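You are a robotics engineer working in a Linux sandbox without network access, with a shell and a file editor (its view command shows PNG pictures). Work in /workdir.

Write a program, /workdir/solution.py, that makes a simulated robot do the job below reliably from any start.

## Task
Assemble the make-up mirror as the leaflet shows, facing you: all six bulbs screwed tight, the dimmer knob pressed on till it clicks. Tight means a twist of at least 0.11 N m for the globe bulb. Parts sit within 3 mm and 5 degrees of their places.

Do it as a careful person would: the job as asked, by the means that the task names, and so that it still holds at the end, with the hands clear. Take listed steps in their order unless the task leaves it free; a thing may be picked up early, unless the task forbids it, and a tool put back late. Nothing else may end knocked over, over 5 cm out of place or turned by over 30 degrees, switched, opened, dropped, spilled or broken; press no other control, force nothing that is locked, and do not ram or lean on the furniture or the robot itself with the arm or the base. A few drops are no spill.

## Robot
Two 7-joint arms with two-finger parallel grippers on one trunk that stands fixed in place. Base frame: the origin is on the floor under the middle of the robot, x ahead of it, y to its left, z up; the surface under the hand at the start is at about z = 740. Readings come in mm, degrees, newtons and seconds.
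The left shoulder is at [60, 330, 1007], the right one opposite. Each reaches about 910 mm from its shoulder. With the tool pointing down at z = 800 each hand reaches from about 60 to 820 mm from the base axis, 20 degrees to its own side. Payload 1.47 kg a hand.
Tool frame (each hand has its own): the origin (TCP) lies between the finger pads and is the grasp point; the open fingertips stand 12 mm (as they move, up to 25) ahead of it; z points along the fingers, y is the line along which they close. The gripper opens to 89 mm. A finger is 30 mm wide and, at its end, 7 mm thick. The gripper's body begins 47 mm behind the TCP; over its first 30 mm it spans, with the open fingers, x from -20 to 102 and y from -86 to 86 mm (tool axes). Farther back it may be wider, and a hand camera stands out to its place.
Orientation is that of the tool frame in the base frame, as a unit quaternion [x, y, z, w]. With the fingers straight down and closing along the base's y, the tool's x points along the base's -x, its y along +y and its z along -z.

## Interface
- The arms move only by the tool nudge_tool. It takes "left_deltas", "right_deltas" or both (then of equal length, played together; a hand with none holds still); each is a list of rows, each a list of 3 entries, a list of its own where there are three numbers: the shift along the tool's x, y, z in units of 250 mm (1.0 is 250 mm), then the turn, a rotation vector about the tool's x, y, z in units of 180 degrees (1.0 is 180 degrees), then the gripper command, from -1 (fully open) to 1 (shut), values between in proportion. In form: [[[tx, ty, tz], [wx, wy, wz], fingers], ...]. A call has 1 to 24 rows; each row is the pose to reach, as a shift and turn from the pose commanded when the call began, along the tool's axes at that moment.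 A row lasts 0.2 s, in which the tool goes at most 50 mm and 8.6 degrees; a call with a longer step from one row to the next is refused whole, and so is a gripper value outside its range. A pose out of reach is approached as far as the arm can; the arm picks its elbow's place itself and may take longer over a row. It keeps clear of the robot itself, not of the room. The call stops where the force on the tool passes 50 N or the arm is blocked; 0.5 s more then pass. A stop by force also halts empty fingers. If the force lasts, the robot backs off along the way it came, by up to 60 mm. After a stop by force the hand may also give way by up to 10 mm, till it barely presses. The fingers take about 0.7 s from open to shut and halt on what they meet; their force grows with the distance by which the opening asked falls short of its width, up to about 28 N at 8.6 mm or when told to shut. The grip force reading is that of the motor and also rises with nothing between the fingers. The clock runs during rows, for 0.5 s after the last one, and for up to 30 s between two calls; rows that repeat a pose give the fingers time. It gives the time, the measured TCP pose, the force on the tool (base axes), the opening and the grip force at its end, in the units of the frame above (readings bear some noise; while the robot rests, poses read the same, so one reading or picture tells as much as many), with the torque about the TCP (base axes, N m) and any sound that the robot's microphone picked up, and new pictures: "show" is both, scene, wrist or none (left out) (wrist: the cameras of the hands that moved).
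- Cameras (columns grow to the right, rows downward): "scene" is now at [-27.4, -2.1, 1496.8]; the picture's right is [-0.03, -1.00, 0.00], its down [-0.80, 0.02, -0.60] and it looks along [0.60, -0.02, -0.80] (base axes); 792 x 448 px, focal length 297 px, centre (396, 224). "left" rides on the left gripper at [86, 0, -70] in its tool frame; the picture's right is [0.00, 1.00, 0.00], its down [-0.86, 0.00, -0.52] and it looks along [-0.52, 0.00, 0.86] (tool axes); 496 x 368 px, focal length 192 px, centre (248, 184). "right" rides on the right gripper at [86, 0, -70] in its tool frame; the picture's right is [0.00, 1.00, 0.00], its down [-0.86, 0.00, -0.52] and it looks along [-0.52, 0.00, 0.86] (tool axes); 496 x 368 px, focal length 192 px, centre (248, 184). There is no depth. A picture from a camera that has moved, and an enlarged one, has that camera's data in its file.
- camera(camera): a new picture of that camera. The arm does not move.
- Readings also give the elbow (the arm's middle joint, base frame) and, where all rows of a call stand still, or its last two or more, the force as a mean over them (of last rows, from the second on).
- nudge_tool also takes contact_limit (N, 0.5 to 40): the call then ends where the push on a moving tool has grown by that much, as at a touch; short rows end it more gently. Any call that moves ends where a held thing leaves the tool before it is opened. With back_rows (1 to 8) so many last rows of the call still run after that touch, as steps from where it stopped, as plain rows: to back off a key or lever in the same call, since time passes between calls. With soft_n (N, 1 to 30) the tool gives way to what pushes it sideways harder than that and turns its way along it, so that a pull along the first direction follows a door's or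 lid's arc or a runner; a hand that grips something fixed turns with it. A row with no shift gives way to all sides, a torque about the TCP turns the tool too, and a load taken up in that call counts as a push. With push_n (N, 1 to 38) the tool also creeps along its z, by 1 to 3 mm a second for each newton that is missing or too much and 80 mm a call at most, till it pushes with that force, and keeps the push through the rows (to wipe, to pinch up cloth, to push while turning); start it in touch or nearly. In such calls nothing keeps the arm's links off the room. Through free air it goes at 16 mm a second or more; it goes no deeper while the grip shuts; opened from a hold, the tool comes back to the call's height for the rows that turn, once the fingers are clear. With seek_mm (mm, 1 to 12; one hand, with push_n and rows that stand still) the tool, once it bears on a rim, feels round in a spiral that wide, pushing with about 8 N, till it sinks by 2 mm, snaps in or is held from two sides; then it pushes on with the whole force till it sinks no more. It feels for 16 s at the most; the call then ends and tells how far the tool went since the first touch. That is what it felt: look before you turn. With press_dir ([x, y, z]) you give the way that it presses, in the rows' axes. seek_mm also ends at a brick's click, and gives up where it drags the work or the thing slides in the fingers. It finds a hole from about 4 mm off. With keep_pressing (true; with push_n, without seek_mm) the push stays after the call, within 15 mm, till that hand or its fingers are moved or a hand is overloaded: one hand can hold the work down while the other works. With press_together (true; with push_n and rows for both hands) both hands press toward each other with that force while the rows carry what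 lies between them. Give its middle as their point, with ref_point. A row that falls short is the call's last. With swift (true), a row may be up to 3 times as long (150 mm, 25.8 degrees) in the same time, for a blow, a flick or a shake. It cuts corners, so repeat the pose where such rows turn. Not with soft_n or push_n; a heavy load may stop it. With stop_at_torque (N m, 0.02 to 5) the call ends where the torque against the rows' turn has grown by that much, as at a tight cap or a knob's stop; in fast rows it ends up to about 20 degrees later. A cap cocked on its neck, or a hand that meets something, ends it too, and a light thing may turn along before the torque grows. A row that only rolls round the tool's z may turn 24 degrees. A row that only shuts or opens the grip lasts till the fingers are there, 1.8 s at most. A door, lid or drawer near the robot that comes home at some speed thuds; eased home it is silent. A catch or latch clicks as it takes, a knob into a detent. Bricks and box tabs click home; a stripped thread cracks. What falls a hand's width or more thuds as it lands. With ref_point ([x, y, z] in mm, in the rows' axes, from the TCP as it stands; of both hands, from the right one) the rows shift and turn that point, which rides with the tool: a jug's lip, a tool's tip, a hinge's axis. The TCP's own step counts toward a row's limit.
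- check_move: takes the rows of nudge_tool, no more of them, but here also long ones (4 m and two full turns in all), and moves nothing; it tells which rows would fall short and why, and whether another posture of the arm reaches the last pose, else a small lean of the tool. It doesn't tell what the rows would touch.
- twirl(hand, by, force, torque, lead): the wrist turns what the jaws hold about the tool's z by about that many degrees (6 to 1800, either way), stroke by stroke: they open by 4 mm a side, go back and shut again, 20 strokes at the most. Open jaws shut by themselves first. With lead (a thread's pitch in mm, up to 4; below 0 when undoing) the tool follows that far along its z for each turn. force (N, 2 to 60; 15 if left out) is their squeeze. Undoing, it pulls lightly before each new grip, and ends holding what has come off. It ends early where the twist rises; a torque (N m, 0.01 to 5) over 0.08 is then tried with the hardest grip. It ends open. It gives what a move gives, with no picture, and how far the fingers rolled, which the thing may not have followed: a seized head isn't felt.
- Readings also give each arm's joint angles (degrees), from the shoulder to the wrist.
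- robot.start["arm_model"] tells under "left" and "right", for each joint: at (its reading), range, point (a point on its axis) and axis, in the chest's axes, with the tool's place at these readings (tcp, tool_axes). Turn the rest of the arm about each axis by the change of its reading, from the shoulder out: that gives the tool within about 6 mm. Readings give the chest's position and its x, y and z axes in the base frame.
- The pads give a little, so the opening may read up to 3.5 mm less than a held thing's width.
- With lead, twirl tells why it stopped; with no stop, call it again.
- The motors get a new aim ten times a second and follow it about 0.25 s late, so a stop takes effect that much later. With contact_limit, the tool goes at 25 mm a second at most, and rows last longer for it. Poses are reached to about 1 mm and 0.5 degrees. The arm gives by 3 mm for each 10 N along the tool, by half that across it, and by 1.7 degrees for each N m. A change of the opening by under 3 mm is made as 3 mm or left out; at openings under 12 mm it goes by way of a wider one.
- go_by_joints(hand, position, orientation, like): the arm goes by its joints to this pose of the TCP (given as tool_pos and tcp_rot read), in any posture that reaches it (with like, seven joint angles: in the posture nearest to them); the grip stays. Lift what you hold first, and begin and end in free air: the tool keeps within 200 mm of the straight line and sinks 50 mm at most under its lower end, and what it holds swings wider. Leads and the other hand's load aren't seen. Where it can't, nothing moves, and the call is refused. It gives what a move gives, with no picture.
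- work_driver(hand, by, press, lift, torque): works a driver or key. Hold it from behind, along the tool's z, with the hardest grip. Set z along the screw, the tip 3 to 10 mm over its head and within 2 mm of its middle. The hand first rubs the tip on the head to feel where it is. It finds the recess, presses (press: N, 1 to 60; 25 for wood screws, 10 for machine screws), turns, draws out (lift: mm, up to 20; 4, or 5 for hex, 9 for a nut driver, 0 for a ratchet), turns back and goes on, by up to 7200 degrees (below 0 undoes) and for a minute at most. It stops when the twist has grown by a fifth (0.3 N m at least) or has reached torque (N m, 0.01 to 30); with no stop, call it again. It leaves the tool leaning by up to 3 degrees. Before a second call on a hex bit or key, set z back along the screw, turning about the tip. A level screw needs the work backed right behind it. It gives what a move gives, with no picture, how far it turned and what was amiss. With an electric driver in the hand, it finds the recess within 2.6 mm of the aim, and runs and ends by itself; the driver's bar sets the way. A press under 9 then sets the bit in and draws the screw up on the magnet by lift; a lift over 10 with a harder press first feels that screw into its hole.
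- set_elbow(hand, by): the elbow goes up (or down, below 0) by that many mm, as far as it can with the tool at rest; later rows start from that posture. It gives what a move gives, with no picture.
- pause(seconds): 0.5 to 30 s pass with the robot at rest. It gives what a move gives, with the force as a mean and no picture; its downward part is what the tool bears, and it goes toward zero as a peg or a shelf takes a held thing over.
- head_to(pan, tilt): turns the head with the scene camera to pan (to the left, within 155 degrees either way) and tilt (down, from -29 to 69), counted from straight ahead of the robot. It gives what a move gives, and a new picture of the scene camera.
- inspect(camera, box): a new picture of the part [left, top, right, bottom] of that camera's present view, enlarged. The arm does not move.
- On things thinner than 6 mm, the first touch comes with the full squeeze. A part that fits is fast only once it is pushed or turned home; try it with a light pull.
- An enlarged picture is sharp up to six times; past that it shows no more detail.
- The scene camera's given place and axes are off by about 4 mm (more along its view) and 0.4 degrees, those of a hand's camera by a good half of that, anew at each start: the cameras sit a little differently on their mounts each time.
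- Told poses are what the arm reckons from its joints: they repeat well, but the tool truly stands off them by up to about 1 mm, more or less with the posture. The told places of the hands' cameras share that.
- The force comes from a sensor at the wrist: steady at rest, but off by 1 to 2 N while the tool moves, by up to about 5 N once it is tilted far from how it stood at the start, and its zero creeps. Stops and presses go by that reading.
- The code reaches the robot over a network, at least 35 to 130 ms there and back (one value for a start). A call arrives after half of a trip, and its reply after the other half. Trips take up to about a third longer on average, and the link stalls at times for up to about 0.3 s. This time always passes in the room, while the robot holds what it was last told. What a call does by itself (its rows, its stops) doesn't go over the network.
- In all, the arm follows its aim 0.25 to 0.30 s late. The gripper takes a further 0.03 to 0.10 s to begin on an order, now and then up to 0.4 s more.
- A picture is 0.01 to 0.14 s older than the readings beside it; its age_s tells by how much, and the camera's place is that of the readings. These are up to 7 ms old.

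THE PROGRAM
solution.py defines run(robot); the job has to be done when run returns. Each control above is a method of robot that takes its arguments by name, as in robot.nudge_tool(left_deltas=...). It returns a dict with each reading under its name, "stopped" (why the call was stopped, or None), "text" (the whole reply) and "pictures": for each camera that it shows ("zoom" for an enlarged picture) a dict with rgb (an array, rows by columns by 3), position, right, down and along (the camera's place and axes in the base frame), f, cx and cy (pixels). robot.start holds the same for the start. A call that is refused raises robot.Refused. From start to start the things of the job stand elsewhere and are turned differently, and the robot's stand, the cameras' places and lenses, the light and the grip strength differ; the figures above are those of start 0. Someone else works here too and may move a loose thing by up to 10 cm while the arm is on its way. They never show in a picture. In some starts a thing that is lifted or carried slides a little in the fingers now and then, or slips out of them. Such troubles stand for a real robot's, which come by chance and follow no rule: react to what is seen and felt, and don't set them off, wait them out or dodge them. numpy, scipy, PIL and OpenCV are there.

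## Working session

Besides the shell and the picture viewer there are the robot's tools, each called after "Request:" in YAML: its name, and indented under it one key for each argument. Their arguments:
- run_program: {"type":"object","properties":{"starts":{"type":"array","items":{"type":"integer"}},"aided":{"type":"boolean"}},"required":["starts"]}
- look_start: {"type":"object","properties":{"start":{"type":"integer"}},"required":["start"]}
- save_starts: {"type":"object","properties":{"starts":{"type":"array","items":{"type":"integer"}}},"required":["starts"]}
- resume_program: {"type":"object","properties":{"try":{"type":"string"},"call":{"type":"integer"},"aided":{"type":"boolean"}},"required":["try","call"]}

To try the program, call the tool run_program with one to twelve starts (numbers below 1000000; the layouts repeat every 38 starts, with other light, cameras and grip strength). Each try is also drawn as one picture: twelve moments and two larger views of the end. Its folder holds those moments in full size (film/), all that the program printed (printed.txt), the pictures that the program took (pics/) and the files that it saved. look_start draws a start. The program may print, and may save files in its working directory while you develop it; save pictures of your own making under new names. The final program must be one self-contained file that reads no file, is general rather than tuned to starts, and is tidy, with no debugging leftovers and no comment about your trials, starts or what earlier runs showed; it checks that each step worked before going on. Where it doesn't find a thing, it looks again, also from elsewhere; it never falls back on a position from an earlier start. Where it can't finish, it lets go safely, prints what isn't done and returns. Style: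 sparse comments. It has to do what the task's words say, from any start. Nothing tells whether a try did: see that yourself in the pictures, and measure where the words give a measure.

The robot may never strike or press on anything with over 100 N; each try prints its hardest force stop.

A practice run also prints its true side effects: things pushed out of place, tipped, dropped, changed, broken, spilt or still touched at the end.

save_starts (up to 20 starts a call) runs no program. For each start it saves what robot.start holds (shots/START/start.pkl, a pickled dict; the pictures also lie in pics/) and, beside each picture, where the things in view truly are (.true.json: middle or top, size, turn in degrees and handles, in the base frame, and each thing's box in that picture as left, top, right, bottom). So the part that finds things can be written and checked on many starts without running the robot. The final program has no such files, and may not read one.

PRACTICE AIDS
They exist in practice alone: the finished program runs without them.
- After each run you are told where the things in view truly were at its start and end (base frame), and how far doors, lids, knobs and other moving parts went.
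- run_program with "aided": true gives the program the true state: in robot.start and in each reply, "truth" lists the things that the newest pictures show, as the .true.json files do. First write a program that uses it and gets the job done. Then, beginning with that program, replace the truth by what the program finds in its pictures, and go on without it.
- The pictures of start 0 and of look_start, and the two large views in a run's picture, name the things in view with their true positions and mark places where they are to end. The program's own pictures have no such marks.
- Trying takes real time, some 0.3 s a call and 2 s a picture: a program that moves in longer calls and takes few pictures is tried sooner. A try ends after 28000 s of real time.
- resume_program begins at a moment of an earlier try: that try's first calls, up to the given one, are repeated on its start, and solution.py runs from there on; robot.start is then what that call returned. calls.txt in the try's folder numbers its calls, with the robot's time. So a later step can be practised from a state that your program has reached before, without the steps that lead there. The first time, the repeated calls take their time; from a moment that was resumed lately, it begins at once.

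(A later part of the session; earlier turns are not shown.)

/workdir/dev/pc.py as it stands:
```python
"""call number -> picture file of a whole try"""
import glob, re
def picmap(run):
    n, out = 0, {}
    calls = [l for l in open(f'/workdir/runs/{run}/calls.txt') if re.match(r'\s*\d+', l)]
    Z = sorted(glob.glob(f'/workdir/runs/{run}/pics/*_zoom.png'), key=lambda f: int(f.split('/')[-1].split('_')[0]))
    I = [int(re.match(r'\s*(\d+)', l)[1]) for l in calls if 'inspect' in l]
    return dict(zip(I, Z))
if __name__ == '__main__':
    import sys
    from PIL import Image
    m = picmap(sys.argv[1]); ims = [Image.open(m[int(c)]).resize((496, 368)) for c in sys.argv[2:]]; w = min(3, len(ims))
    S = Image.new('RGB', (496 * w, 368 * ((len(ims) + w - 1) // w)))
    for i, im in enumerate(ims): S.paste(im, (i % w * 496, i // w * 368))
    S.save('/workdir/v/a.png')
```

Request:
run_program:
  starts: [398,393,419,421,424,425,428,429,434,437,438,439]
  aided: true

```text
start 398: the program ran to its end; ended at 1128 s after 740 calls; force stops 0; side effects: none; picture: runs/046_start398/film.png
truly, at the start (base frame, mm): mirror foot middle [633.0, 34.0, 767.0], turned -89.0 degrees; mirror frame middle [431.0, 28.0, 789.0], turned 5.0 degrees; ring dish middle [635.0, 353.0, 761.0], turned -20.0 degrees; dimmer knob middle [682.0, -252.0, 749.0], turned -62.0 degrees; globe bulb middle [492.0, 265.0, 764.0], turned 117.0 degrees; globe bulb middle [719.0, 224.0, 756.0], turned -50.0 degrees; globe bulb middle [607.0, 253.0, 764.0], turned 22.0 degrees; globe bulb middle [389.0, -180.0, 759.0], turned -55.0 degrees; globe bulb middle [733.0, -88.0, 756.0], turned -112.0 degrees; globe bulb middle [580.0, -268.0, 764.0], turned -172.0 degrees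; grey bulb board middle [552.0, 311.0, 750.0], turned -93.0 degrees; frame rest middle [431.0, 24.0, 756.0], turned -85.0 degrees; bulb mirror leaflet middle [848.0, 332.0, 873.0], turned -86.0 degrees; black bulb board middle [555.0, -235.0, 750.0], turned -90.0 degrees
truly, at the end (base frame, mm): mirror foot middle [603.0, 51.0, 767.0], turned -91.0 degrees; mirror frame middle [624.0, 51.0, 913.0], turned -91.0 degrees; ring dish middle [585.0, 111.0, 773.0], turned -49.0 degrees; dimmer knob middle [580.0, -14.0, 770.0], turned -92.0 degrees; globe bulb middle [591.0, 125.0, 854.0], turned 89.0 degrees; globe bulb middle [591.0, 125.0, 1034.0], turned -91.0 degrees; globe bulb middle [591.0, 125.0, 944.0], turned 89.0 degrees; globe bulb middle [590.0, -23.0, 854.0], turned -91.0 degrees; globe bulb middle [589.0, -23.0, 1034.0], turned -91.0 degrees; globe bulb middle [589.0, -23.0, 944.0], turned -91.0 degrees; grey bulb board middle [552.0, 311.0, 750.0], turned -93.0 degrees; black bulb board middle [552.0, -236.0, 750.0], turned -90.0 degrees
setbacks 0 fitted 10 tight 6 cpu 149

start 393: the program ran to its end; ended at 1091 s after 742 calls; force stops 0; side effects: none; picture: runs/046_start393/film.png
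truly, at the start (base frame, mm): mirror foot middle [697.0, -100.0, 767.0], turned -8.0 degrees; mirror frame middle [437.0, -56.0, 789.0], turned -1.0 degrees; ring dish middle [604.0, 277.0, 763.0], turned 19.0 degrees; dimmer knob middle [463.0, -399.0, 757.0], turned 143.0 degrees; globe bulb middle [686.0, 274.0, 756.0], turned 26.0 degrees; globe bulb middle [522.0, 282.0, 764.0], turned -29.0 degrees; globe bulb middle [503.0, 185.0, 764.0], turned -94.0 degrees; globe bulb middle [455.0, -252.0, 759.0], turned 113.0 degrees; globe bulb middle [642.0, -369.0, 764.0], turned 21.0 degrees; globe bulb middle [560.0, -364.0, 764.0], turned 95.0 degrees; grey bulb board middle [547.0, 236.0, 750.0], turned -106.0 degrees; frame rest middle [437.0, -60.0, 756.0], turned -91.0 degrees; black bulb board middle [542.0, -333.0, 750.0], turned -83.0 degrees; bulb mirror leaflet middle [893.0, 211.0, 873.0], turned -81.0 degrees
truly, at the end (base frame, mm): mirror foot middle [607.0, -40.0, 767.0], turned -89.0 degrees; mirror frame middle [628.0, -40.0, 913.0], turned -89.0 degrees; ring dish middle [588.0, 19.0, 773.0], turned 10.0 degrees; dimmer knob middle [585.0, -107.0, 770.0], turned -87.0 degrees; globe bulb middle [594.0, 34.0, 1034.0], turned 90.0 degrees; globe bulb middle [594.0, 34.0, 854.0], turned 91.0 degrees; globe bulb middle [594.0, 34.0, 944.0], turned 90.0 degrees; globe bulb middle [595.0, -114.0, 944.0], turned 90.0 degrees; globe bulb middle [595.0, -114.0, 854.0], turned 91.0 degrees; globe bulb middle [595.0, -114.0, 1034.0], turned 91.0 degrees; black bulb board middle [540.0, -331.0, 750.0], turned -83.0 degrees; grey bulb board middle [546.0, 235.0, 750.0], turned -106.0 degrees
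setbacks 0 fitted 10 tight 6 cpu 139

start 419: the program ran to its end; ended at 1172 s after 791 calls; force stops 0; side effects: none; picture: runs/046_start419/film.png
truly, at the start (base frame, mm): mirror foot middle [663.0, -140.0, 767.0], turned -100.0 degrees; mirror frame middle [418.0, -119.0, 789.0], turned 6.0 degrees; ring dish middle [587.0, 183.0, 761.0], turned -92.0 degrees; dimmer knob middle [463.0, -446.0, 757.0], turned -100.0 degrees; globe bulb middle [481.0, 162.0, 764.0], turned 23.0 degrees; globe bulb middle [596.0, 86.0, 769.0], turned 93.0 degrees; globe bulb middle [665.0, 191.0, 764.0], turned -71.0 degrees; globe bulb middle [413.0, -366.0, 761.0], turned 119.0 degrees; globe bulb middle [492.0, -366.0, 767.0], turned 146.0 degrees; globe bulb middle [622.0, -347.0, 764.0], turned 70.0 degrees; grey bulb board middle [556.0, 155.0, 750.0], turned -92.0 degrees; frame rest middle [418.0, -123.0, 756.0], turned -84.0 degrees; black bulb board middle [531.0, -401.0, 750.0], turned -95.0 degrees
truly, at the end (base frame, mm): mirror foot middle [588.0, -78.0, 767.0], turned -90.0 degrees; mirror frame middle [610.0, -77.0, 913.0], turned -90.0 degrees; ring dish middle [571.0, -18.0, 773.0], turned -141.0 degrees; dimmer knob middle [566.0, -144.0, 770.0], turned -90.0 degrees; globe bulb middle [576.0, -3.0, 944.0], turned 90.0 degrees; globe bulb middle [576.0, -3.0, 1034.0], turned -90.0 degrees; globe bulb middle [576.0, -3.0, 854.0], turned 90.0 degrees; globe bulb middle [576.0, -151.0, 1034.0], turned -90.0 degrees; globe bulb middle [576.0, -151.0, 944.0], turned 90.0 degrees; globe bulb middle [576.0, -151.0, 854.0], turned 90.0 degrees; black bulb board middle [531.0, -400.0, 750.0], turned -95.0 degrees; frame rest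 middle [418.0, -123.0, 756.0], turned -84.0 degrees
Setback: the fingers met something by the dish.
setbacks 1 fitted 10 tight 6 cpu 152

start 421: the program ran to its end; ended at 1131 s after 755 calls; force stops 0; side effects: none; picture: runs/046_start421/film.png
truly, at the start (base frame, mm): mirror foot middle [629.0, -211.0, 767.0], turned -16.0 degrees; mirror frame middle [385.0, -102.0, 789.0], turned -2.0 degrees; ring dish middle [535.0, 185.0, 761.0], turned -90.0 degrees; dimmer knob middle [574.0, -406.0, 757.0], turned 44.0 degrees; globe bulb middle [430.0, 125.0, 778.0], turned -90.0 degrees; globe bulb middle [446.0, 207.0, 764.0], turned 32.0 degrees; globe bulb middle [499.0, 30.0, 756.0], turned -8.0 degrees; globe bulb middle [420.0, -338.0, 764.0], turned -51.0 degrees; globe bulb middle [542.0, -319.0, 768.0], turned 87.0 degrees; globe bulb middle [337.0, -334.0, 756.0], turned 49.0 degrees; grey bulb board middle [505.0, 155.0, 750.0], turned -90.0 degrees; frame rest middle [385.0, -106.0, 756.0], turned -92.0 degrees; black bulb board middle [506.0, -386.0, 750.0], turned -84.0 degrees
truly, at the end (base frame, mm): mirror foot middle [556.0, -149.0, 767.0], turned -90.0 degrees; mirror frame middle [577.0, -149.0, 913.0], turned -90.0 degrees; ring dish middle [539.0, -89.0, 773.0], turned -120.0 degrees; dimmer knob middle [534.0, -215.0, 770.0], turned -90.0 degrees; globe bulb middle [544.0, -75.0, 944.0], turned -90.0 degrees; globe bulb middle [544.0, -75.0, 1034.0], turned 90.0 degrees; globe bulb middle [544.0, -75.0, 854.0], turned -90.0 degrees; globe bulb middle [543.0, -223.0, 854.0], turned -90.0 degrees; globe bulb middle [543.0, -223.0, 944.0], turned -90.0 degrees; globe bulb middle [543.0, -223.0, 1034.0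], turned -90.0 degrees; black bulb board middle [505.0, -385.0, 750.0], turned -83.0 degrees; frame rest middle [382.0, -108.0, 756.0], turned -91.0 degrees
setbacks 0 fitted 10 tight 6 cpu 148

start 424: the program ran to its end; ended at 233 s after 179 calls; force stops 0; side effects: none; picture: runs/046_start424/film.png
truly, at the start (base frame, mm): mirror foot middle [575.0, 88.0, 767.0], turned 145.0 degrees; mirror frame middle [339.0, 95.0, 789.0], turned -3.0 degrees; ring dish middle [382.0, 394.0, 761.0], turned 175.0 degrees; dimmer knob middle [439.0, -187.0, 757.0], turned 27.0 degrees; globe bulb middle [531.0, 313.0, 768.0], turned 58.0 degrees; globe bulb middle [414.0, 299.0, 764.0], turned -169.0 degrees; globe bulb middle [513.0, 360.0, 764.0], turned -76.0 degrees; globe bulb middle [510.0, -264.0, 764.0], turned -56.0 degrees; globe bulb middle [418.0, -221.0, 764.0], turned 60.0 degrees; globe bulb middle [524.0, -183.0, 764.0], turned -5.0 degrees; frame rest middle [338.0, 91.0, 756.0], turned -93.0 degrees; grey bulb board middle [455.0, 355.0, 750.0], turned -90.0 degrees; black bulb board middle [445.0, -188.0, 750.0], turned -93.0 degrees
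truly, at the end (base frame, mm): mirror foot middle [510.0, 65.0, 767.0], turned -90.0 degrees; mirror frame middle [339.0, 95.0, 789.0], turned -3.0 degrees; ring dish middle [382.0, 394.0, 761.0], turned 175.0 degrees; dimmer knob middle [501.0, 13.0, 773.0], turned -81.0 degrees; globe bulb middle [531.0, 313.0, 768.0], turned 58.0 degrees; globe bulb middle [414.0, 299.0, 764.0], turned -169.0 degrees; globe bulb middle [513.0, 360.0, 764.0], turned -76.0 degrees; globe bulb middle [513.0, -262.0, 764.0], turned -33.0 degrees; globe bulb middle [372.0, -155.0, 778.0], turned 131.0 degrees; globe bulb middle [525.0, -183.0, 764.0], turned -5.0 degrees; grey bulb board middle [455.0, 355.0, 750.0], turned -90.0 degrees; black bulb board middle [445.0, -188.0, 750.0], turned -94.0 degrees; pyjama shorts middle [606.0, -416.0, 774.0], its own corners (two of the hem, then the upper outer ends) [[616.0, -371.0, 741.0], [487.0, -380.0, 741.0], [488.0, -484.0, 745.0], [636.0, -510.0, 742.0]], the middle of its top edge [530.0, -437.0, 741.0], 18% lying open; frame rest middle [338.0, 91.0, 756.0], turned -93.0 degrees
Setback: a thing slipped out of the fingers.
Setback: the knob is not where it was.
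Setback: the knob is not where it was.
Setback: the knob is not where it was.
Setback: the knob is not where it was.
Setback: the knob is not where it was.
setbacks 6 fitted 1 tight 0 cpu 51

start 425: the program ran to its end; ended at 1149 s after 747 calls; force stops 0; side effects: none; picture: runs/046_start425/film.png
truly, at the start (base frame, mm): mirror foot middle [643.0, -3.0, 767.0], turned -106.0 degrees; mirror frame middle [428.0, 37.0, 789.0], turned 0.0 degrees; ring dish middle [557.0, 328.0, 761.0], turned 112.0 degrees; dimmer knob middle [492.0, -282.0, 757.0], turned -154.0 degrees; globe bulb middle [466.0, 347.0, 764.0], turned 68.0 degrees; globe bulb middle [354.0, 216.0, 756.0], turned 55.0 degrees; globe bulb middle [627.0, 248.0, 764.0], turned 52.0 degrees; globe bulb middle [425.0, -259.0, 761.0], turned -176.0 degrees; globe bulb middle [630.0, -265.0, 764.0], turned -42.0 degrees; globe bulb middle [547.0, -271.0, 764.0], turned -129.0 degrees; black bulb board middle [543.0, -227.0, 750.0], turned -86.0 degrees; grey bulb board middle [555.0, 306.0, 750.0], turned -94.0 degrees; frame rest middle [428.0, 33.0, 756.0], turned -90.0 degrees
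truly, at the end (base frame, mm): mirror foot middle [598.0, 14.0, 767.0], turned -90.0 degrees; mirror frame middle [620.0, 15.0, 913.0], turned -90.0 degrees; ring dish middle [580.0, 75.0, 773.0], turned 103.0 degrees; dimmer knob middle [577.0, -52.0, 770.0], turned -90.0 degrees; globe bulb middle [585.0, 89.0, 944.0], turned 90.0 degrees; globe bulb middle [585.0, 89.0, 854.0], turned 90.0 degrees; globe bulb middle [585.0, 89.0, 1034.0], turned 90.0 degrees; globe bulb middle [587.0, -59.0, 854.0], turned 90.0 degrees; globe bulb middle [587.0, -59.0, 1034.0], turned -90.0 degrees; globe bulb middle [587.0, -59.0, 944.0], turned -89.0 degrees; grey bulb board middle [554.0, 306.0, 750.0], turned -94.0 degrees; black bulb board middle [541.0, -227.0, 750.0], turned -86.0 degrees
setbacks 0 fitted 10 tight 6 cpu 134

start 428: the program ran to its end; ended at 1045 s after 693 calls; force stops 0; side effects: none; picture: runs/046_start428/film.png
truly, at the start (base frame, mm): mirror foot middle [579.0, 29.0, 767.0], turned -156.0 degrees; mirror frame middle [322.0, 39.0, 789.0], turned 4.0 degrees; ring dish middle [384.0, 381.0, 761.0], turned -113.0 degrees; dimmer knob middle [484.0, -200.0, 757.0], turned -152.0 degrees; globe bulb middle [472.0, 372.0, 764.0], turned 107.0 degrees; globe bulb middle [467.0, 283.0, 768.0], turned 42.0 degrees; globe bulb middle [560.0, 349.0, 764.0], turned 37.0 degrees; globe bulb middle [400.0, -220.0, 765.0], turned 11.0 degrees; globe bulb middle [476.0, -274.0, 764.0], turned 9.0 degrees; globe bulb middle [412.0, -318.0, 764.0], turned -20.0 degrees; black bulb board middle [441.0, -267.0, 750.0], turned -78.0 degrees; frame rest middle [322.0, 35.0, 756.0], turned -86.0 degrees; grey bulb board middle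 [455.0, 332.0, 750.0], turned -94.0 degrees; bulb mirror leaflet middle [729.0, 370.0, 873.0], turned -92.0 degrees
truly, at the end (base frame, mm): mirror foot middle [496.0, 5.0, 767.0], turned -90.0 degrees; mirror frame middle [517.0, 6.0, 913.0], turned -90.0 degrees; ring dish middle [478.0, 65.0, 773.0], turned 156.0 degrees; dimmer knob middle [473.0, -61.0, 770.0], turned -92.0 degrees; globe bulb middle [484.0, 80.0, 944.0], turned -91.0 degrees; globe bulb middle [484.0, 80.0, 854.0], turned 90.0 degrees; globe bulb middle [484.0, 80.0, 1034.0], turned 90.0 degrees; globe bulb middle [483.0, -68.0, 854.0], turned -90.0 degrees; globe bulb middle [483.0, -68.0, 1034.0], turned 90.0 degrees; globe bulb middle [483.0, -68.0, 944.0], turned 90.0 degrees; grey bulb board middle [455.0, 333.0, 750.0], turned -94.0 degrees; black bulb board middle [442.0, -267.0, 750.0], turned -78.0 degrees; pyjama shorts middle [606.0, -466.0, 774.0], its own corners (two of the hem, then the upper outer ends) [[616.0, -421.0, 741.0], [487.0, -430.0, 741.0], [488.0, -534.0, 745.0], [636.0, -560.0, 742.0]], the middle of its top edge [530.0, -487.0, 741.0], 18% lying open
setbacks 0 fitted 10 tight 6 cpu 132

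start 429: the program ran to its end; ended at 1208 s after 763 calls; force stops 0; side effects: none; picture: runs/046_start429/film.png
truly, at the start (base frame, mm): mirror foot middle [778.0, -124.0, 767.0], turned 3.0 degrees; mirror frame middle [553.0, -131.0, 789.0], turned 1.0 degrees; ring dish middle [673.0, 203.0, 761.0], turned -161.0 degrees; dimmer knob middle [663.0, -442.0, 757.0], turned 86.0 degrees; globe bulb middle [604.0, 89.0, 765.0], turned 50.0 degrees; globe bulb middle [686.0, 92.0, 767.0], turned -42.0 degrees; globe bulb middle [586.0, 181.0, 764.0], turned 45.0 degrees; globe bulb middle [751.0, -458.0, 764.0], turned 33.0 degrees; globe bulb middle [610.0, -422.0, 764.0], turned 22.0 degrees; globe bulb middle [667.0, -250.0, 756.0], turned -46.0 degrees; grey bulb board middle [629.0, 149.0, 750.0], turned -86.0 degrees; frame rest middle [553.0, -135.0, 756.0], turned -89.0 degrees
truly, at the end (base frame, mm): mirror foot middle [722.0, -105.0, 767.0], turned -90.0 degrees; mirror frame middle [743.0, -105.0, 913.0], turned -90.0 degrees; ring dish middle [704.0, -45.0, 773.0], turned 129.0 degrees; dimmer knob middle [699.0, -170.0, 770.0], turned -89.0 degrees; globe bulb middle [710.0, -31.0, 944.0], turned -90.0 degrees; globe bulb middle [710.0, -31.0, 1034.0], turned -90.0 degrees; globe bulb middle [710.0, -31.0, 854.0], turned 90.0 degrees; globe bulb middle [709.0, -179.0, 1034.0], turned -90.0 degrees; globe bulb middle [709.0, -179.0, 854.0], turned -90.0 degrees; globe bulb middle [709.0, -179.0, 944.0], turned 90.0 degrees
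Setback: the bulb sits askew in the fingers.
setbacks 1 fitted 10 tight 6 cpu 138

start 434: the program ran to its end; ended at 1188 s after 784 calls; force stops 0; side effects: none; picture: runs/046_start434/film.png
truly, at the start (base frame, mm): mirror foot middle [691.0, -126.0, 767.0], turned -7.0 degrees; mirror frame middle [406.0, -109.0, 789.0], turned 1.0 degrees; ring dish middle [565.0, 202.0, 761.0], turned 116.0 degrees; dimmer knob middle [569.0, -402.0, 757.0], turned 6.0 degrees; globe bulb middle [537.0, 100.0, 767.0], turned 93.0 degrees; globe bulb middle [414.0, 175.0, 756.0], turned -163.0 degrees; globe bulb middle [679.0, 64.0, 766.0], turned 134.0 degrees; globe bulb middle [480.0, -316.0, 764.0], turned 18.0 degrees; globe bulb middle [675.0, -363.0, 761.0], turned -55.0 degrees; globe bulb middle [637.0, -430.0, 765.0], turned 24.0 degrees; grey bulb board middle [555.0, 155.0, 750.0], turned -90.0 degrees; frame rest middle [406.0, -113.0, 756.0], turned -89.0 degrees; black bulb board middle [555.0, -385.0, 750.0], turned -90.0 degrees
truly, at the end (base frame, mm): mirror foot middle [575.0, -92.0, 767.0], turned -90.0 degrees; mirror frame middle [596.0, -92.0, 913.0], turned -90.0 degrees; ring dish middle [558.0, -31.0, 773.0], turned 65.0 degrees; dimmer knob middle [552.0, -158.0, 770.0], turned -91.0 degrees; globe bulb middle [563.0, -18.0, 944.0], turned 90.0 degrees; globe bulb middle [563.0, -18.0, 854.0], turned -90.0 degrees; globe bulb middle [563.0, -18.0, 1034.0], turned -90.0 degrees; globe bulb middle [562.0, -166.0, 854.0], turned 90.0 degrees; globe bulb middle [562.0, -166.0, 1034.0], turned -90.0 degrees; globe bulb middle [562.0, -166.0, 944.0], turned 90.0 degrees; black bulb board middle [556.0, -383.0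, 750.0], turned -90.0 degrees; frame rest middle [406.0, -113.0, 756.0], turned -89.0 degrees
setbacks 0 fitted 10 tight 6 cpu 142

start 437: the program ran to its end; ended at 1111 s after 750 calls; force stops 0; side effects: none; picture: runs/046_start437/film.png
truly, at the start (base frame, mm): mirror foot middle [577.0, 117.0, 767.0], turned -90.0 degrees; mirror frame middle [370.0, 42.0, 789.0], turned 1.0 degrees; ring dish middle [493.0, 367.0, 761.0], turned -151.0 degrees; dimmer knob middle [590.0, -182.0, 757.0], turned 82.0 degrees; globe bulb middle [369.0, 315.0, 760.0], turned 138.0 degrees; globe bulb middle [640.0, 261.0, 759.0], turned -20.0 degrees; globe bulb middle [556.0, 313.0, 764.0], turned 180.0 degrees; globe bulb middle [425.0, -178.0, 765.0], turned -166.0 degrees; globe bulb middle [521.0, -176.0, 767.0], turned -75.0 degrees; globe bulb middle [436.0, -260.0, 764.0], turned 97.0 degrees; grey bulb board middle [491.0, 325.0, 750.0], turned -96.0 degrees; frame rest middle [371.0, 38.0, 756.0], turned -89.0 degrees; black bulb board middle [507.0, -231.0, 750.0], turned -83.0 degrees; bulb mirror leaflet middle [821.0, 313.0, 873.0], turned -93.0 degrees
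truly, at the end (base frame, mm): mirror foot middle [541.0, 14.0, 767.0], turned -90.0 degrees; mirror frame middle [563.0, 14.0, 913.0], turned -90.0 degrees; ring dish middle [523.0, 74.0, 773.0], turned 139.0 degrees; dimmer knob middle [519.0, -52.0, 770.0], turned -89.0 degrees; globe bulb middle [529.0, 89.0, 1034.0], turned -90.0 degrees; globe bulb middle [529.0, 89.0, 944.0], turned 90.0 degrees; globe bulb middle [529.0, 89.0, 854.0], turned -90.0 degrees; globe bulb middle [529.0, -59.0, 854.0], turned 90.0 degrees; globe bulb middle [529.0, -59.0, 1034.0], turned -90.0 degrees; globe bulb middle [529.0, -59.0, 944.0], turned -90.0 degrees; grey bulb board middle [490.0, 324.0, 750.0], turned -97.0 degrees; black bulb board middle [507.0, -229.0, 750.0], turned -82.0 degrees
setbacks 0 fitted 10 tight 6 cpu 135

start 438: the program ran to its end; ended at 1092 s after 731 calls; force stops 0; side effects: none; picture: runs/046_start438/film.png
truly, at the start (base frame, mm): mirror foot middle [670.0, -138.0, 767.0], turned 54.0 degrees; mirror frame middle [418.0, -107.0, 789.0], turned 2.0 degrees; ring dish middle [486.0, 191.0, 761.0], turned 95.0 degrees; dimmer knob middle [560.0, -389.0, 757.0], turned -156.0 degrees; globe bulb middle [713.0, 214.0, 759.0], turned -2.0 degrees; globe bulb middle [540.0, 125.0, 778.0], turned -90.0 degrees; globe bulb middle [611.0, 194.0, 764.0], turned -75.0 degrees; globe bulb middle [499.0, -419.0, 764.0], turned 108.0 degrees; globe bulb middle [506.0, -357.0, 768.0], turned 151.0 degrees; globe bulb middle [627.0, -380.0, 767.0], turned 30.0 degrees; grey bulb board middle [555.0, 155.0, 750.0], turned -90.0 degrees; frame rest middle [418.0, -111.0, 756.0], turned -88.0 degrees; black bulb board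 middle [555.0, -385.0, 750.0], turned -90.0 degrees; bulb mirror leaflet middle [830.0, 263.0, 873.0], turned -89.0 degrees
truly, at the end (base frame, mm): mirror foot middle [586.0, -89.0, 767.0], turned -90.0 degrees; mirror frame middle [608.0, -90.0, 913.0], turned -90.0 degrees; ring dish middle [568.0, -29.0, 773.0], turned 41.0 degrees; dimmer knob middle [564.0, -155.0, 770.0], turned -89.0 degrees; globe bulb middle [574.0, -15.0, 1034.0], turned -90.0 degrees; globe bulb middle [574.0, -15.0, 944.0], turned -90.0 degrees; globe bulb middle [574.0, -15.0, 854.0], turned 90.0 degrees; globe bulb middle [573.0, -163.0, 944.0], turned -90.0 degrees; globe bulb middle [573.0, -163.0, 854.0], turned -90.0 degrees; globe bulb middle [573.0, -163.0, 1034.0], turned 90.0 degrees; black bulb board middle [556.0, -384.0, 750.0], turned -90.0 degrees
Setback: the left arm finds no way there.
setbacks 1 fitted 10 tight 6 cpu 141

start 439: the program ran to its end; ended at 1208 s after 813 calls; force stops 0; side effects: none; picture: runs/046_start439/film.png
truly, at the start (base frame, mm): mirror foot middle [744.0, -135.0, 767.0], turned -135.0 degrees; mirror frame middle [483.0, -120.0, 789.0], turned 3.0 degrees; ring dish middle [624.0, 200.0, 761.0], turned -179.0 degrees; dimmer knob middle [685.0, -438.0, 757.0], turned 139.0 degrees; globe bulb middle [630.0, 94.0, 768.0], turned 95.0 degrees; globe bulb middle [655.0, 261.0, 756.0], turned -54.0 degrees; globe bulb middle [715.0, 60.0, 756.0], turned -114.0 degrees; globe bulb middle [595.0, -391.0, 764.0], turned -30.0 degrees; globe bulb middle [526.0, -426.0, 764.0], turned 100.0 degrees; globe bulb middle [726.0, -367.0, 760.0], turned 57.0 degrees; grey bulb board middle [605.0, 155.0,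 750.0], turned -90.0 degrees; frame rest middle [483.0, -124.0, 756.0], turned -87.0 degrees; black bulb board middle [605.0, -385.0, 750.0], turned -90.0 degrees
truly, at the end (base frame, mm): mirror foot middle [650.0, -78.0, 767.0], turned -90.0 degrees; mirror frame middle [672.0, -78.0, 913.0], turned -90.0 degrees; ring dish middle [632.0, -18.0, 773.0], turned 172.0 degrees; dimmer knob middle [629.0, -144.0, 770.0], turned -89.0 degrees; globe bulb middle [637.0, -4.0, 854.0], turned 90.0 degrees; globe bulb middle [637.0, -4.0, 1034.0], turned 90.0 degrees; globe bulb middle [637.0, -4.0, 944.0], turned 89.0 degrees; globe bulb middle [638.0, -152.0, 854.0], turned 90.0 degrees; globe bulb middle [638.0, -152.0, 1034.0], turned 89.0 degrees; globe bulb middle [638.0, -152.0, 944.0], turned 90.0 degrees
setbacks 0 fitted 10 tight 6 cpu 151
```

```bash
cd /workdir; grep -n "install_knob" runs/046_start424/log.txt | head -3; sed -n '/>> install_knob/,$p' runs/046_start424/log.txt | cut -c1-250 | head -90
```

```text
83:>> install_knob
132:!! install_knob: a thing slipped out of the fingers
151:>> install_knob
>> install_knob
#68 t=94.5 go_b L like=[45 2 -20 114 -14 72 77] off=0 p=[485.6 183.4 969.3] F=[-0.2 0.3 0.2] T=[-0.04 -0.05 0.00] op=88.8 q=[46 2 -20 114 -14 72 77] 
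#69 t=96.2 go_b L like=[19 -20 -10 122 -7 82 38] off=0 p=[418.9 302.3 1051.0] F=[-0.1 0.0 -0.1] T=[0.00 -0.02 0.01] op=88.8 q=[18 -20 -10 122 -7 82 38] 
#70 t=97.8 go_b L like=[-8 -42 0 130 0 92 0] off=0 p=[315.1 365.9 1101.8] F=[-0.7 0.1 -0.5] T=[-0.02 -0.09 0.00] op=88.8 q=[-8 -42 -0 130 -0 92 0] 
>> look_round right
#71 t=100.0 go_b R like=[-11 -37 18 136 -4 75 29] off=1 p=[380.2 -315.9 1051.5] F=[0.1 0.2 -0.3] T=[-0.05 -0.02 0.02] op=88.8 q=[-11 -37 19 136 -4 75 28] 
#72 t=101.4 go_b R like=[-14 -32 37 142 -9 57 57] off=1 p=[416.2 -245.6 987.2] F=[0.5 0.6 0.0] T=[-0.08 0.01 0.01] op=88.8 q=[-15 -32 38 142 -8 57 57] 
#73 t=102.8 go_b R like=[-18 -27 56 149 -13 40 85] off=0 p=[410.8 -161.8 911.5] F=[0.6 1.2 0.2] T=[-0.12 0.01 0.00] op=88.8 q=[-18 -27 56 148 -13 40 86] 
#74 t=103.9 nudg2 R  p=[410.7 -163.1 911.1] F=[0.5 0.6 0.1] T=[-0.08 0.00 0.02] op=88.8 q=[-17 -27 55 149 -13 40 85] 
    knob at [438.6 -186.7 757.0] err [-0.4 0.3 -0.0] yaw 0.0/27.0 tilt 0.0/0 (#78)
    bulb 16 at [509.7 -262.6 763.6] err [-0.3 1.4 -0.4] yaw -142.9/-56.0 tilt 68.7/69 (#78)
    bulb 18 at [523.8 -183.8 763.9] err [-0.2 -0.8 -0.1] yaw -14.7/-5.0 tilt 70.3/69 (#78)
    bulb 15 at [417.3 -219.9 764.1] err [-0.7 1.1 0.1] yaw -122.5/60.0 tilt 69.1/69 (#78)
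>> take right knob
!! take: the right arm finds no way there
>> stand_bulb right bulb 15
>> take right bulb 15
#80 t=118.1 go_b R like=[6 -24 23 155 -18 33 74] off=0 p=[409.5 -191.9 902.8] F=[0.4 0.5 0.1] T=[-0.07 0.01 0.02] op=88.8 q=[5 -24 24 156 -17 33 74] 
#81 t=119.5 go_b R like=[29 -21 -8 162 -22 27 62] off=1 p=[386.8 -211.4 854.1] F=[0.6 0.2 0.0] T=[-0.03 0.05 0.04] op=88.8 q=[28 -20 -7 162 -22 26 62] 
#82 t=120.6 nudg2 R  p=[386.0 -211.3 854.3] F=[0.6 0.4 0.1] T=[-0.06 0.07 0.03] op=50.7 q=[28 -21 -7 162 -22 26 62] 
#84 t=121.6 nudg1 R  p=[395.1 -212.5 816.9] F=[0.5 0.4 0.3] T=[-0.05 0.04 0.03] op=50.7 q=[25 -11 -6 162 -26 18 65] 
#85 t=123.9 nudg8 R contact_limit=5 p=[404.7 -213.8 785.7] F=[0.3 0.5 0.0] T=[-0.08 0.01 0.02] op=50.7 q=[21 -2 -5 160 -36 10 73] 
#86 t=125.2 nudg1 R  p=[404.7 -213.8 786.0] F=[0.4 0.2 0.5] T=[-0.06 0.03 0.03] op=40.3 q=[21 -2 -5 160 -36 10 73] 
   grasp [-0.5 0.4 19.2] axis [0.78 0.27 0.56] tool [0.26 -0.03 -0.97]
#87 t=126.8 nudg5 R  p=[404.3 -214.4 840.8] F=[0.3 0.6 -0.1] T=[-0.09 0.01 0.01] op=40.0 q=[25 -14 -6 160 -22 22 61] 
>> check_hold right
   grasp [-0.3 0.1 19.2] axis [0.78 0.27 0.56]
    bulb 15 at [416.8 -220.2 818.8] err [-1.2 0.8 -0.2] yaw -122.4/60.0 tilt 68.8/69 (#88)
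#89 t=131.2 nudg12 R  p=[386.9 -151.2 859.0] F=[-0.8 0.3 0.6] T=[0.02 -0.10 -0.06] op=40.3 q=[32 36 -12 94 14 107 -15] 
>> check_hold right
   grasp [-0.3 0.2 19.9] axis [0.77 0.27 0.57]
    bulb 15 at [370.5 -153.9 837.8] err [-1.5 0.1 0.8] yaw -56.8/130.0 tilt 0.7/0 (#90)
#91 t=133.1 nudg4 R  p=[387.8 -151.2 815.9] F=[-1.0 0.4 0.8] T=[0.02 -0.14 -0.05] op=40.3 q=[32 40 -12 94 14 102 -16] 
#92 t=134.8 nudg10 R contact_limit=2.5 p=[387.4 -151.5 810.0] F=[-1.0 0.4 0.6] T=[0.01 -0.13 -0.04] op=40.3 q=[32 40 -11 95 14 101 -16] stopped in row 5 (right hand): the force on the tool changed by as much as was asked; the commanded pose now lies 
#93 t=136.3 nudg4 R push_n=5 p=[387.8 -151.2 807.8] F=[-1.3 0.6 0.7] T=[0.02 -0.13 -0.03] op=40.3 q=[32 41 -11 95 14 101 -16] 
#94 t=137.7 nudg4 R push_n=5 p=[387.5 -151.3 804.5] F=[-0.9 0.6 0.7] T=[0.00 -0.13 -0.02] op=40.3 q=[32 41 -11 95 14 100 -16] 
#95 t=138.8 nudg1 R  p=[387.5 -151.3 804.5] F=[-0.9 0.7 0.8] T=[-0.01 -0.12 -0.01] op=50.7 q=[32 41 -11 95 14 100 -16] 
#96 t=140.0 nudg3 R  p=[440.1 -141.3 841.9] F=[-1.0 0.7 1.1] T=[0.00 -0.15 -0.01] op=50.7 q=[28 47 -11 76 14 112 -15] 
>> take right knob
#98 t=144.1 nudg13 R  p=[438.8 -187.9 847.6] F=[0.0 0.3 0.1] T=[-0.04 0.00 0.00] op=36.7 q=[26 -1 -6 140 -1 41 -85] 
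#100 t=145.2 nudg1 R  p=[439.1 -186.8 809.4] F=[0.0 0.3 0.5] T=[-0.04 0.00 0.00] op=36.7 q=[26 4 -5 142 1 34 -86] 
#101 t=147.4 nudg8 R contact_limit=5 p=[438.5 -186.9 776.5] F=[-0.3 0.2 0.1] T=[-0.03 -0.05 0.01] op=36.7 q=[26 9 -5 143 2 28 -86] 
#102 t=148.5 nudg1 R  p=[438.4 -187.0 776.4] F=[-0.2 0.1 0.2] T=[-0.02 -0.04 0.01] op=25.2 q=[26 9 -5 143 2 28 -86] 
   grasp [-0.3 0.4 11.8] axis [-0.01 0.01 -1.00] tool [0.01 0.00 -1.00]
#103 t=150.2 nudg5 R  p=[439.3 -187.2 831.4] F=[0.0 0.1 0.0] T=[-0.02 -0.01 0.00] op=25.2 q=[26 0 -5 141 0 38 -85] 
>> check_hold right
   grasp [-0.5 -0.2 11.7] axis [-0.01 0.01 -1.00]
    knob at [439.3 -186.8 811.2] err [-0.7 0.2 -0.8] yaw 27.4/27.0 tilt 0.6/0 (#104)
#105 t=154.4 nudg16 R  p=[487.9 1.2 864.3] F=[0.0 0.1 0.2] T=[-0.02 0.00 0.00] op=0.0 q=[46 21 -9 107 4 53 47] stopped in row 16 (right hand): the held thing left the tool; the commanded pose is now the measured one
!! install_knob: a thing slipped out of the fingers
Setback: a thing slipped out of the fingers.
>> clear_hand left
>> clear_hand right
#106 t=155.2 nudg1 R  p=[487.9 1.1 864.3] F=[-0.1 0.2 0.2] T=[-0.03 -0.01 0.00] op=0.0 q=[46 21 -9 107 4 53 47] 
>> survey
#107 t=156.5 go_b R like=[28 -0 -6 115 3 66 31] off=8 p=[489.8 -146.9 978.6] F=[-0.1 0.0 0.1] T=[-0.02 -0.01 -0.01] op=0.0 q=[36 -0 -14 115 2 66 32] 
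#108 t=157.9 go_b R like=[10 -21 -3 122 1 79 16] off=0 p=[425.4 -279.9 1059.6] F=[0.3 0.2 -0.2] T=[-0.03 0.06 0.00] op=0.0 q=[10 -21 -3 122 2 79 15] 
#109 t=159.2 go_b R like=[-8 -42 0 130 0 92 0] off=0 p=[316.5 -366.4 1102.9] F=[-0.2 0.1 -0.2] T=[-0.02 -0.02 0.01] op=0.0 q=[-8 -42 -0 130 0 92 0] 
    frame at [338.3 96.0 789.0] err [-0.7 1.0 -0.0] yaw -3.1/-3.0 tilt 0.0/0 (#115)
    dish at [380.9 394.6 761.0] err [-1.1 0.6 0.0] yaw -0.0/175.0 tilt 0.0/0 (#115)
    knob at [493.6 14.3 769.0] err [-7.4 1.3 -4.0] yaw 0.0/-81.0 tilt 0.0/90 (#115)
    bulb 21 at [373.6 -153.3 778.3] err [1.6 1.7 0.3] yaw -26.6/131.0 tilt 0.0/0 (#115)
    bulb 22 at [508.8 -251.2 757.3] err [-4.2 10.8 -6.7] yaw -26.6/-33.0 tilt 0.0/69 (#115)
    bulb 23 at [539.2 307.6 757.3] err [8.2 -5.4 -10.7] yaw -26.6/58.0 tilt 0.0/90 (#115)
    bulb 24 at [522.7 -191.4 757.3] err [-2.3 -8.4 -6.7] yaw -26.6/-5.0 tilt 0.0/69 (#115)
    bulb 25 at [423.1 295.1 757.3] err [9.1 -3.9 -6.7] yaw -26.6/-169.0 tilt 0.0/69 (#115)
    bulb 26 at [510.8 372.8 757.3] err [-2.2 12.8 -6.7] yaw -26.6/-76.0 tilt 0.0/69 (#115)
== saved c115 at call 115
>> install_knob
>> look_round right
#116 t=165.7 go_b R like=[15 -28 -5 131 -14 70 23] off=1 p=[430.0 -318.5 1055.2] F=[0.1 0.2 0.0] T=[-0.04 -0.03 0.03] op=0.0 q=[14 -28 -4 131 -13 70 23] 
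#117 t=167.1 go_b R like=[37 -14 -11 132 -28 48 46] off=2 p=[497.3 -178.7 997.7] F=[0.3 0.5 0.1] T=[-0.05 -0.01 0.04] op=0.0 q=[35 -14 -8 132 -27 48 46] 
#118 t=168.4 go_b R like=[59 0 -16 133 -42 27 70] off=8 p=[456.1 9.0 922.5] F=[0.0 0.9 -0.3] T=[-0.08 -0.06 0.05] op=0.0 q=[52 0 -8 133 -42 26 70] 
#119 t=169.4 nudg2 R  p=[456.9 8.1 924.0] F=[0.5 0.2 0.0] T=[-0.03 0.01 0.07] op=88.8 q=[51 0 -8 133 -42 26 70] 
    knob at [502.6 14.5 769.0] err [1.6 1.5 -4.0] yaw 0.0/-81.0 tilt 0.0/90 (#120)
!! install_knob: the knob is not where it was
Setback: the knob is not where it was.
>> clear_hand left
>> clear_hand right
>> survey
#122 t=172.1 go_b R like=[32 -14 -5 132 -28 48 47] off=1 p=[498.4 -180.3 999.8] F=[0.3 0.3 -0.5] T=[-0.07 -0.04 0.04] op=88.8 q=[30 -14 -4 132 -28 48 47] 
#123 t=173.6 go_b R like=[12 -28 -3 131 -14 70 23] off=1 p=[430.1 -318.5 1056.5] F=[0.1 0.6 -0.3] T=[-0.10 -0.02 0.01] op=88.8 q=[11 -28 -2 131 -13 70 23] 
#124 t=175.7 go_b R like=[-8 -42 0 130 0 92 0] off=0 p=[316.7 -366.2 1102.3] F=[0.0 0.1 0.0] T=[-0.02 0.00 0.00] op=88.8 q=[-8 -42 0 130 -0 92 0] 
    frame at [338.4 96.0 789.0] err [-0.6 1.0 -0.0] yaw -3.0/-3.0 tilt 0.0/0 (#131)
    dish at [381.0 394.6 761.0] err [-1.0 0.6 0.0] yaw -0.0/175.0 tilt 0.0/0 (#131)
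    knob at [493.6 14.3 769.0] err [-7.4 1.3 -4.0] yaw 0.0/-81.0 tilt 0.0/90 (#131)
    bulb 27 at [373.6 -153.3 778.3] err [1.6 1.7 0.3] yaw -26.6/131.0 tilt 0.0/0 (#131)
    bulb 28 at [508.8 -253.2 757.3] err [-4.2 8.8 -6.7] yaw -26.6/-33.0 tilt 0.0/69 (#131)
    bulb 29 at [538.7 309.0 757.3] err [7.7 -4.0 -10.7] yaw -26.6/58.0 tilt 0.0/90 (#131)
    bulb 30 at [522.7 -191.4 757.3] err [-2.3 -8.4 -6.7] yaw -26.6/-5.0 tilt 0.0/69 (#131)
```

View /workdir/runs/046_start424/film.png

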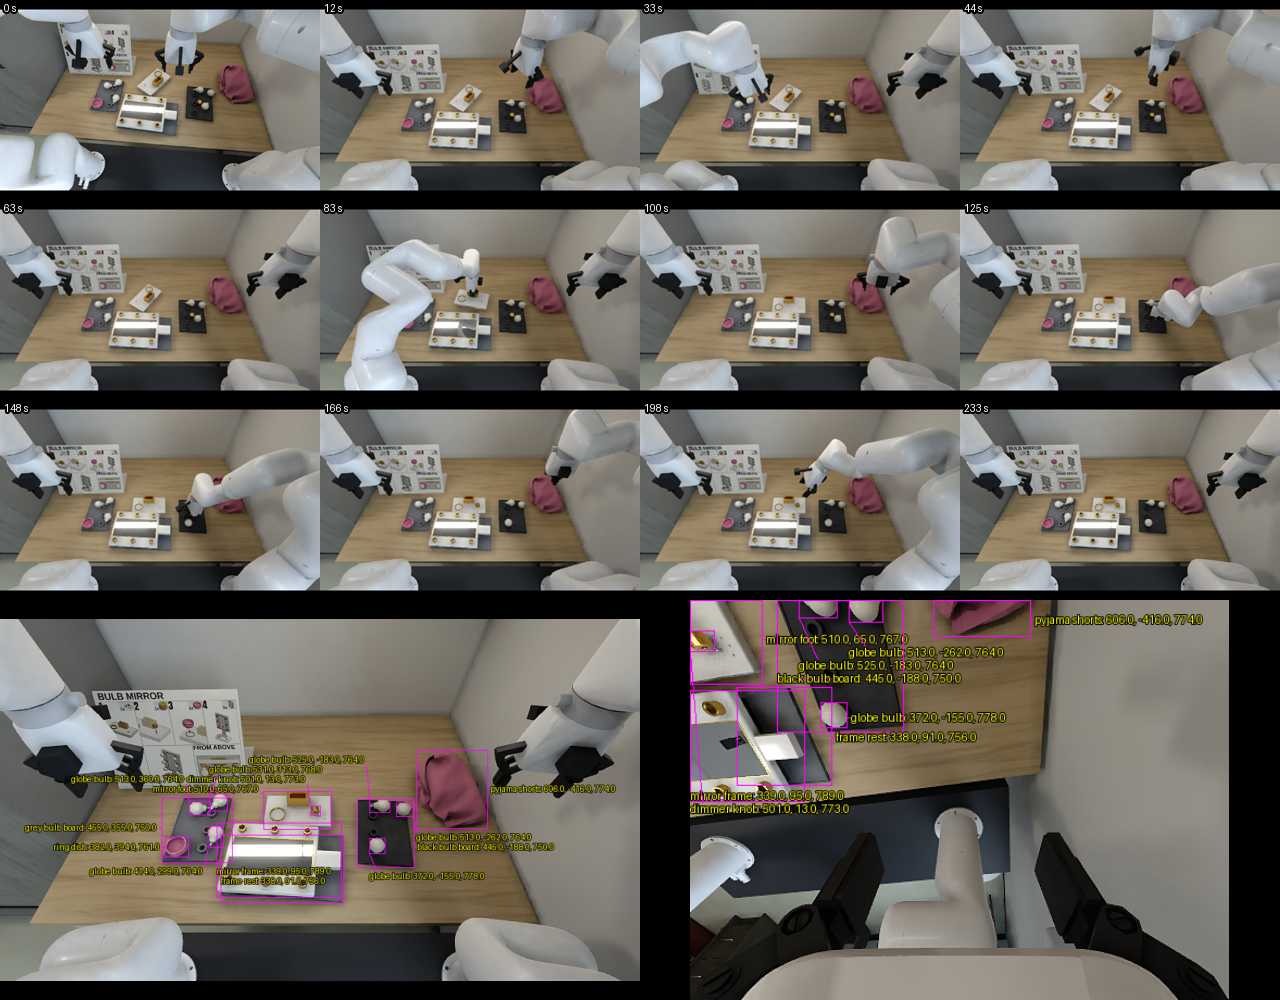

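```bash
cd /workdir && python3 dev/pc.py 046_start424 104 120 121 && python3 dev/an.py 046 2>&1 | cut -c1-220 | head -70
```

```text
===== 046_start393
  forces [(10.0, '#61'), (10.6, '#63'), (10.9, '#62')] off [(10, '#36'), (10, '#417'), (11, '#647')]
  knob ['F=[-2.1 -1.1 12.4]', 'F=[-2.6 -2.1 16.5]'] lean ['5.68', '1.77']
===== 046_start398
  forces [(10.7, '#60'), (10.8, '#61'), (11.9, '#59')] off [(13, '#498'), (16, '#388'), (22, '#389')]
  knob ['F=[-2.2 -1.2 12.6]', 'F=[-3.1 -1.2 16.1]'] lean ['4.44', '0.36']
===== 046_start419
          bulb 18 at [482.8 160.6 764.9] err [1.8 -1.4 0.9] yaw -124.0/23.0 tilt 70.6/70 (#102)
          bulb 15 at [666.4 189.8 763.9] err [1.4 -1.2 -0.1] yaw -73.2/-71.0 tilt 68.2/68 (#102)
      >> take left dish
      #104 t=156.2 nudg6 L  p=[588.3 183.0 849.8] F=[0.2 0.0 -0.7] op=66.8 
      #106 t=157.4 nudg1 L  p=[587.2 181.8 809.2] F=[0.0 0.2 -0.8] op=66.8 
      #107 t=159.2 nudg8 L contact_limit=5 p=[588.0 180.4 793.4] F=[0.4 -0.2 1.6] op=67.2 stopped in row 6 (left hand): touch; the commanded pose now lies on the row's line, as far along as the tool got
Setback: the fingers met something by the dish.
  forces [(10.6, '#59'), (10.9, '#57'), (11.0, '#58')] off [(14, '#452'), (17, '#453'), (20, '#454')]
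  knob ['F=[-2.2 0.4 12.1]', 'F=[-5.3 -0.3 18.2]'] lean ['5.99', '1.81']
===== 046_start421
  * REFUSED go_by_joints [-32 -28 68 169 -146 58 -155] it found no way there; nothing moved
  forces [(10.7, '#75'), (11.0, '#74'), (11.8, '#73')] off [(15, '#597'), (18, '#472'), (18, '#95')]
  knob ['F=[-1.6 -1.1 13.8]', 'F=[-3.8 -2.2 18.8]'] lean ['5.45', '1.24']
===== 046_start424
  * #105 t=154.4 nudg16 R  p=[487.9 1.2 864.3] F=[0.0 0.1 0.2] op=0.0 stopped in row 16 (right hand): the held thing left the tool; the commanded pose is now the measured one
         grasp [-0.3 0.4 11.8] axis [-0.01 0.01 -1.00] tool [0.01 0.00 -1.00]
      #103 t=150.2 nudg5 R  p=[439.3 -187.2 831.4] F=[0.0 0.1 0.0] op=25.2 
      >> check_hold right
         grasp [-0.5 -0.2 11.7] axis [-0.01 0.01 -1.00]
          knob at [439.3 -186.8 811.2] err [-0.7 0.2 -0.8] yaw 27.4/27.0 tilt 0.6/0 (#104)
      #105 t=154.4 nudg16 R  p=[487.9 1.2 864.3] F=[0.0 0.1 0.2] op=0.0 stopped in row 16 (right hand): the held thing left the tool; the commanded pose is now the measured one
Setback: a thing slipped out of the fingers.
      >> look_round right
      #116 t=165.7 go_b R like=[15 -28 -5 131 -14 70 23] off=1 p=[430.0 -318.5 1055.2] F=[0.1 0.2 0.0] op=0.0 q=[14 -28 -4 131 -13 70 23] 
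      #117 t=167.1 go_b R like=[37 -14 -11 132 -28 48 46] off=2 p=[497.3 -178.7 997.7] F=[0.3 0.5 0.1] op=0.0 q=[35 -14 -8 132 -27 48 46] 
      #118 t=168.4 go_b R like=[59 0 -16 133 -42 27 70] off=8 p=[456.1 9.0 922.5] F=[0.0 0.9 -0.3] op=0.0 q=[52 0 -8 133 -42 26 70] 
      #119 t=169.4 nudg2 R  p=[456.9 8.1 924.0] F=[0.5 0.2 0.0] op=88.8 
          knob at [502.6 14.5 769.0] err [1.6 1.5 -4.0] yaw 0.0/-81.0 tilt 0.0/90 (#120)
Setback: the knob is not where it was.
      >> install_knob
      >> look_round right
      #132 t=182.7 go_b R like=[-16 -28 22 131 13 70 -23] off=1 p=[424.6 -252.7 1035.8] F=[0.1 -0.2 0.1] op=88.8 q=[-16 -28 22 131 13 70 -23] 
      #133 t=184.1 go_b R like=[-24 -13 44 132 27 48 -46] off=3 p=[474.9 -130.9 959.4] F=[0.0 0.3 0.4] op=88.8 q=[-22 -13 42 132 26 48 -45] 
      #134 t=185.4 go_b R like=[-32 1 66 133 40 26 -69] off=10 p=[480.5 -20.8 923.6] F=[-0.5 0.1 0.9] op=88.8 q=[-23 1 56 133 40 26 -68] 
          knob at [501.7 14.2 769.0] err [0.7 1.2 -4.0] yaw 0.0/-81.0 tilt 0.0/90 (#135)
Setback: the knob is not where it was.
          bulb 38 at [510.8 372.8 757.3] err [-2.2 12.8 -6.7] yaw -26.6/-76.0 tilt 0.0/69 (#144)
      == saved c144 at call 144
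      >> install_knob
      >> look_round right
      #145 t=198.1 nudg15 R  p=[500.5 -23.5 922.2] F=[-0.5 0.0 0.7] op=88.8 
          knob at [502.4 14.3 769.0] err [1.4 1.3 -4.0] yaw -0.0/-81.0 tilt 0.0/90 (#146)
Setback: the knob is not where it was.
      >> install_knob
      >> look_round right
      #158 t=209.4 go_b R like=[-19 -33 28 133 14 66 -10] off=1 p=[426.6 -239.5 1046.6] F=[0.3 -0.1 0.3] op=88.8 q=[-18 -32 27 133 13 67 -10] 
      #159 t=210.8 go_b R like=[-31 -23 56 136 29 41 -21] off=2 p=[473.6 -113.0 970.5] F=[0.0 0.0 0.1] op=88.8 q=[-29 -22 54 136 27 41 -20] 
      #160 t=212.2 go_b R like=[-42 -14 84 138 43 16 -32] off=3 p=[464.1 -9.3 923.4] F=[-0.1 -0.1 0.4] op=88.8 q=[-41 -13 83 139 40 14 -30] 
          knob at [502.4 14.3 769.0] err [1.4 1.3 -4.0] yaw -0.0/-81.0 tilt 0.0/90 (#161)
Setback: the knob is not where it was.
      >> install_knob
      >> look_round right
      #172 t=222.9 go_b R like=[20 -25 -8 126 -12 77 32] off=0 p=[421.7 -300.4 1057.8] F=[-0.2 0.3 0.1] op=88.8 q=[20 -25 -8 126 -12 77 32] 
      #173 t=224.6 go_b R like=[48 -7 -17 122 -23 63 64] off=3 p=[484.0 -157.8 994.1] F=[0.1 0.5 0.1] op=88.8 q=[45 -7 -14 122 -23 63 64] 
      #174 t=226.0 go_b R like=[75 11 -25 118 -35 48 95] off=3 p=[458.5 28.3 923.7] F=[0.4 -0.1 0.1] op=88.8 q=[73 11 -22 118 -35 48 96] 
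          knob at [502.8 14.4 769.0] err [1.8 1.4 -4.0] yaw -0.0/-81.0 tilt 0.0/90 (#175)
Setback: the knob is not where it was.
  forces [(11.0, '#59'), (11.0, '#60'), (11.1, '#62')] off [(8, '#107'), (8, '#118'), (10, '#134')]
  knob [] lean []
===== 046_start425
  forces [(11.0, '#60'), (11.2, '#59'), (11.3, '#62')] off [(15, '#725'), (16, '#301'), (17, '#180')]
  knob ['F=[-0.9 -1.3 12.8]', 'F=[-1.7 -1.9 17.4]'] lean ['5.12', '1.26']
===== 046_start428
```

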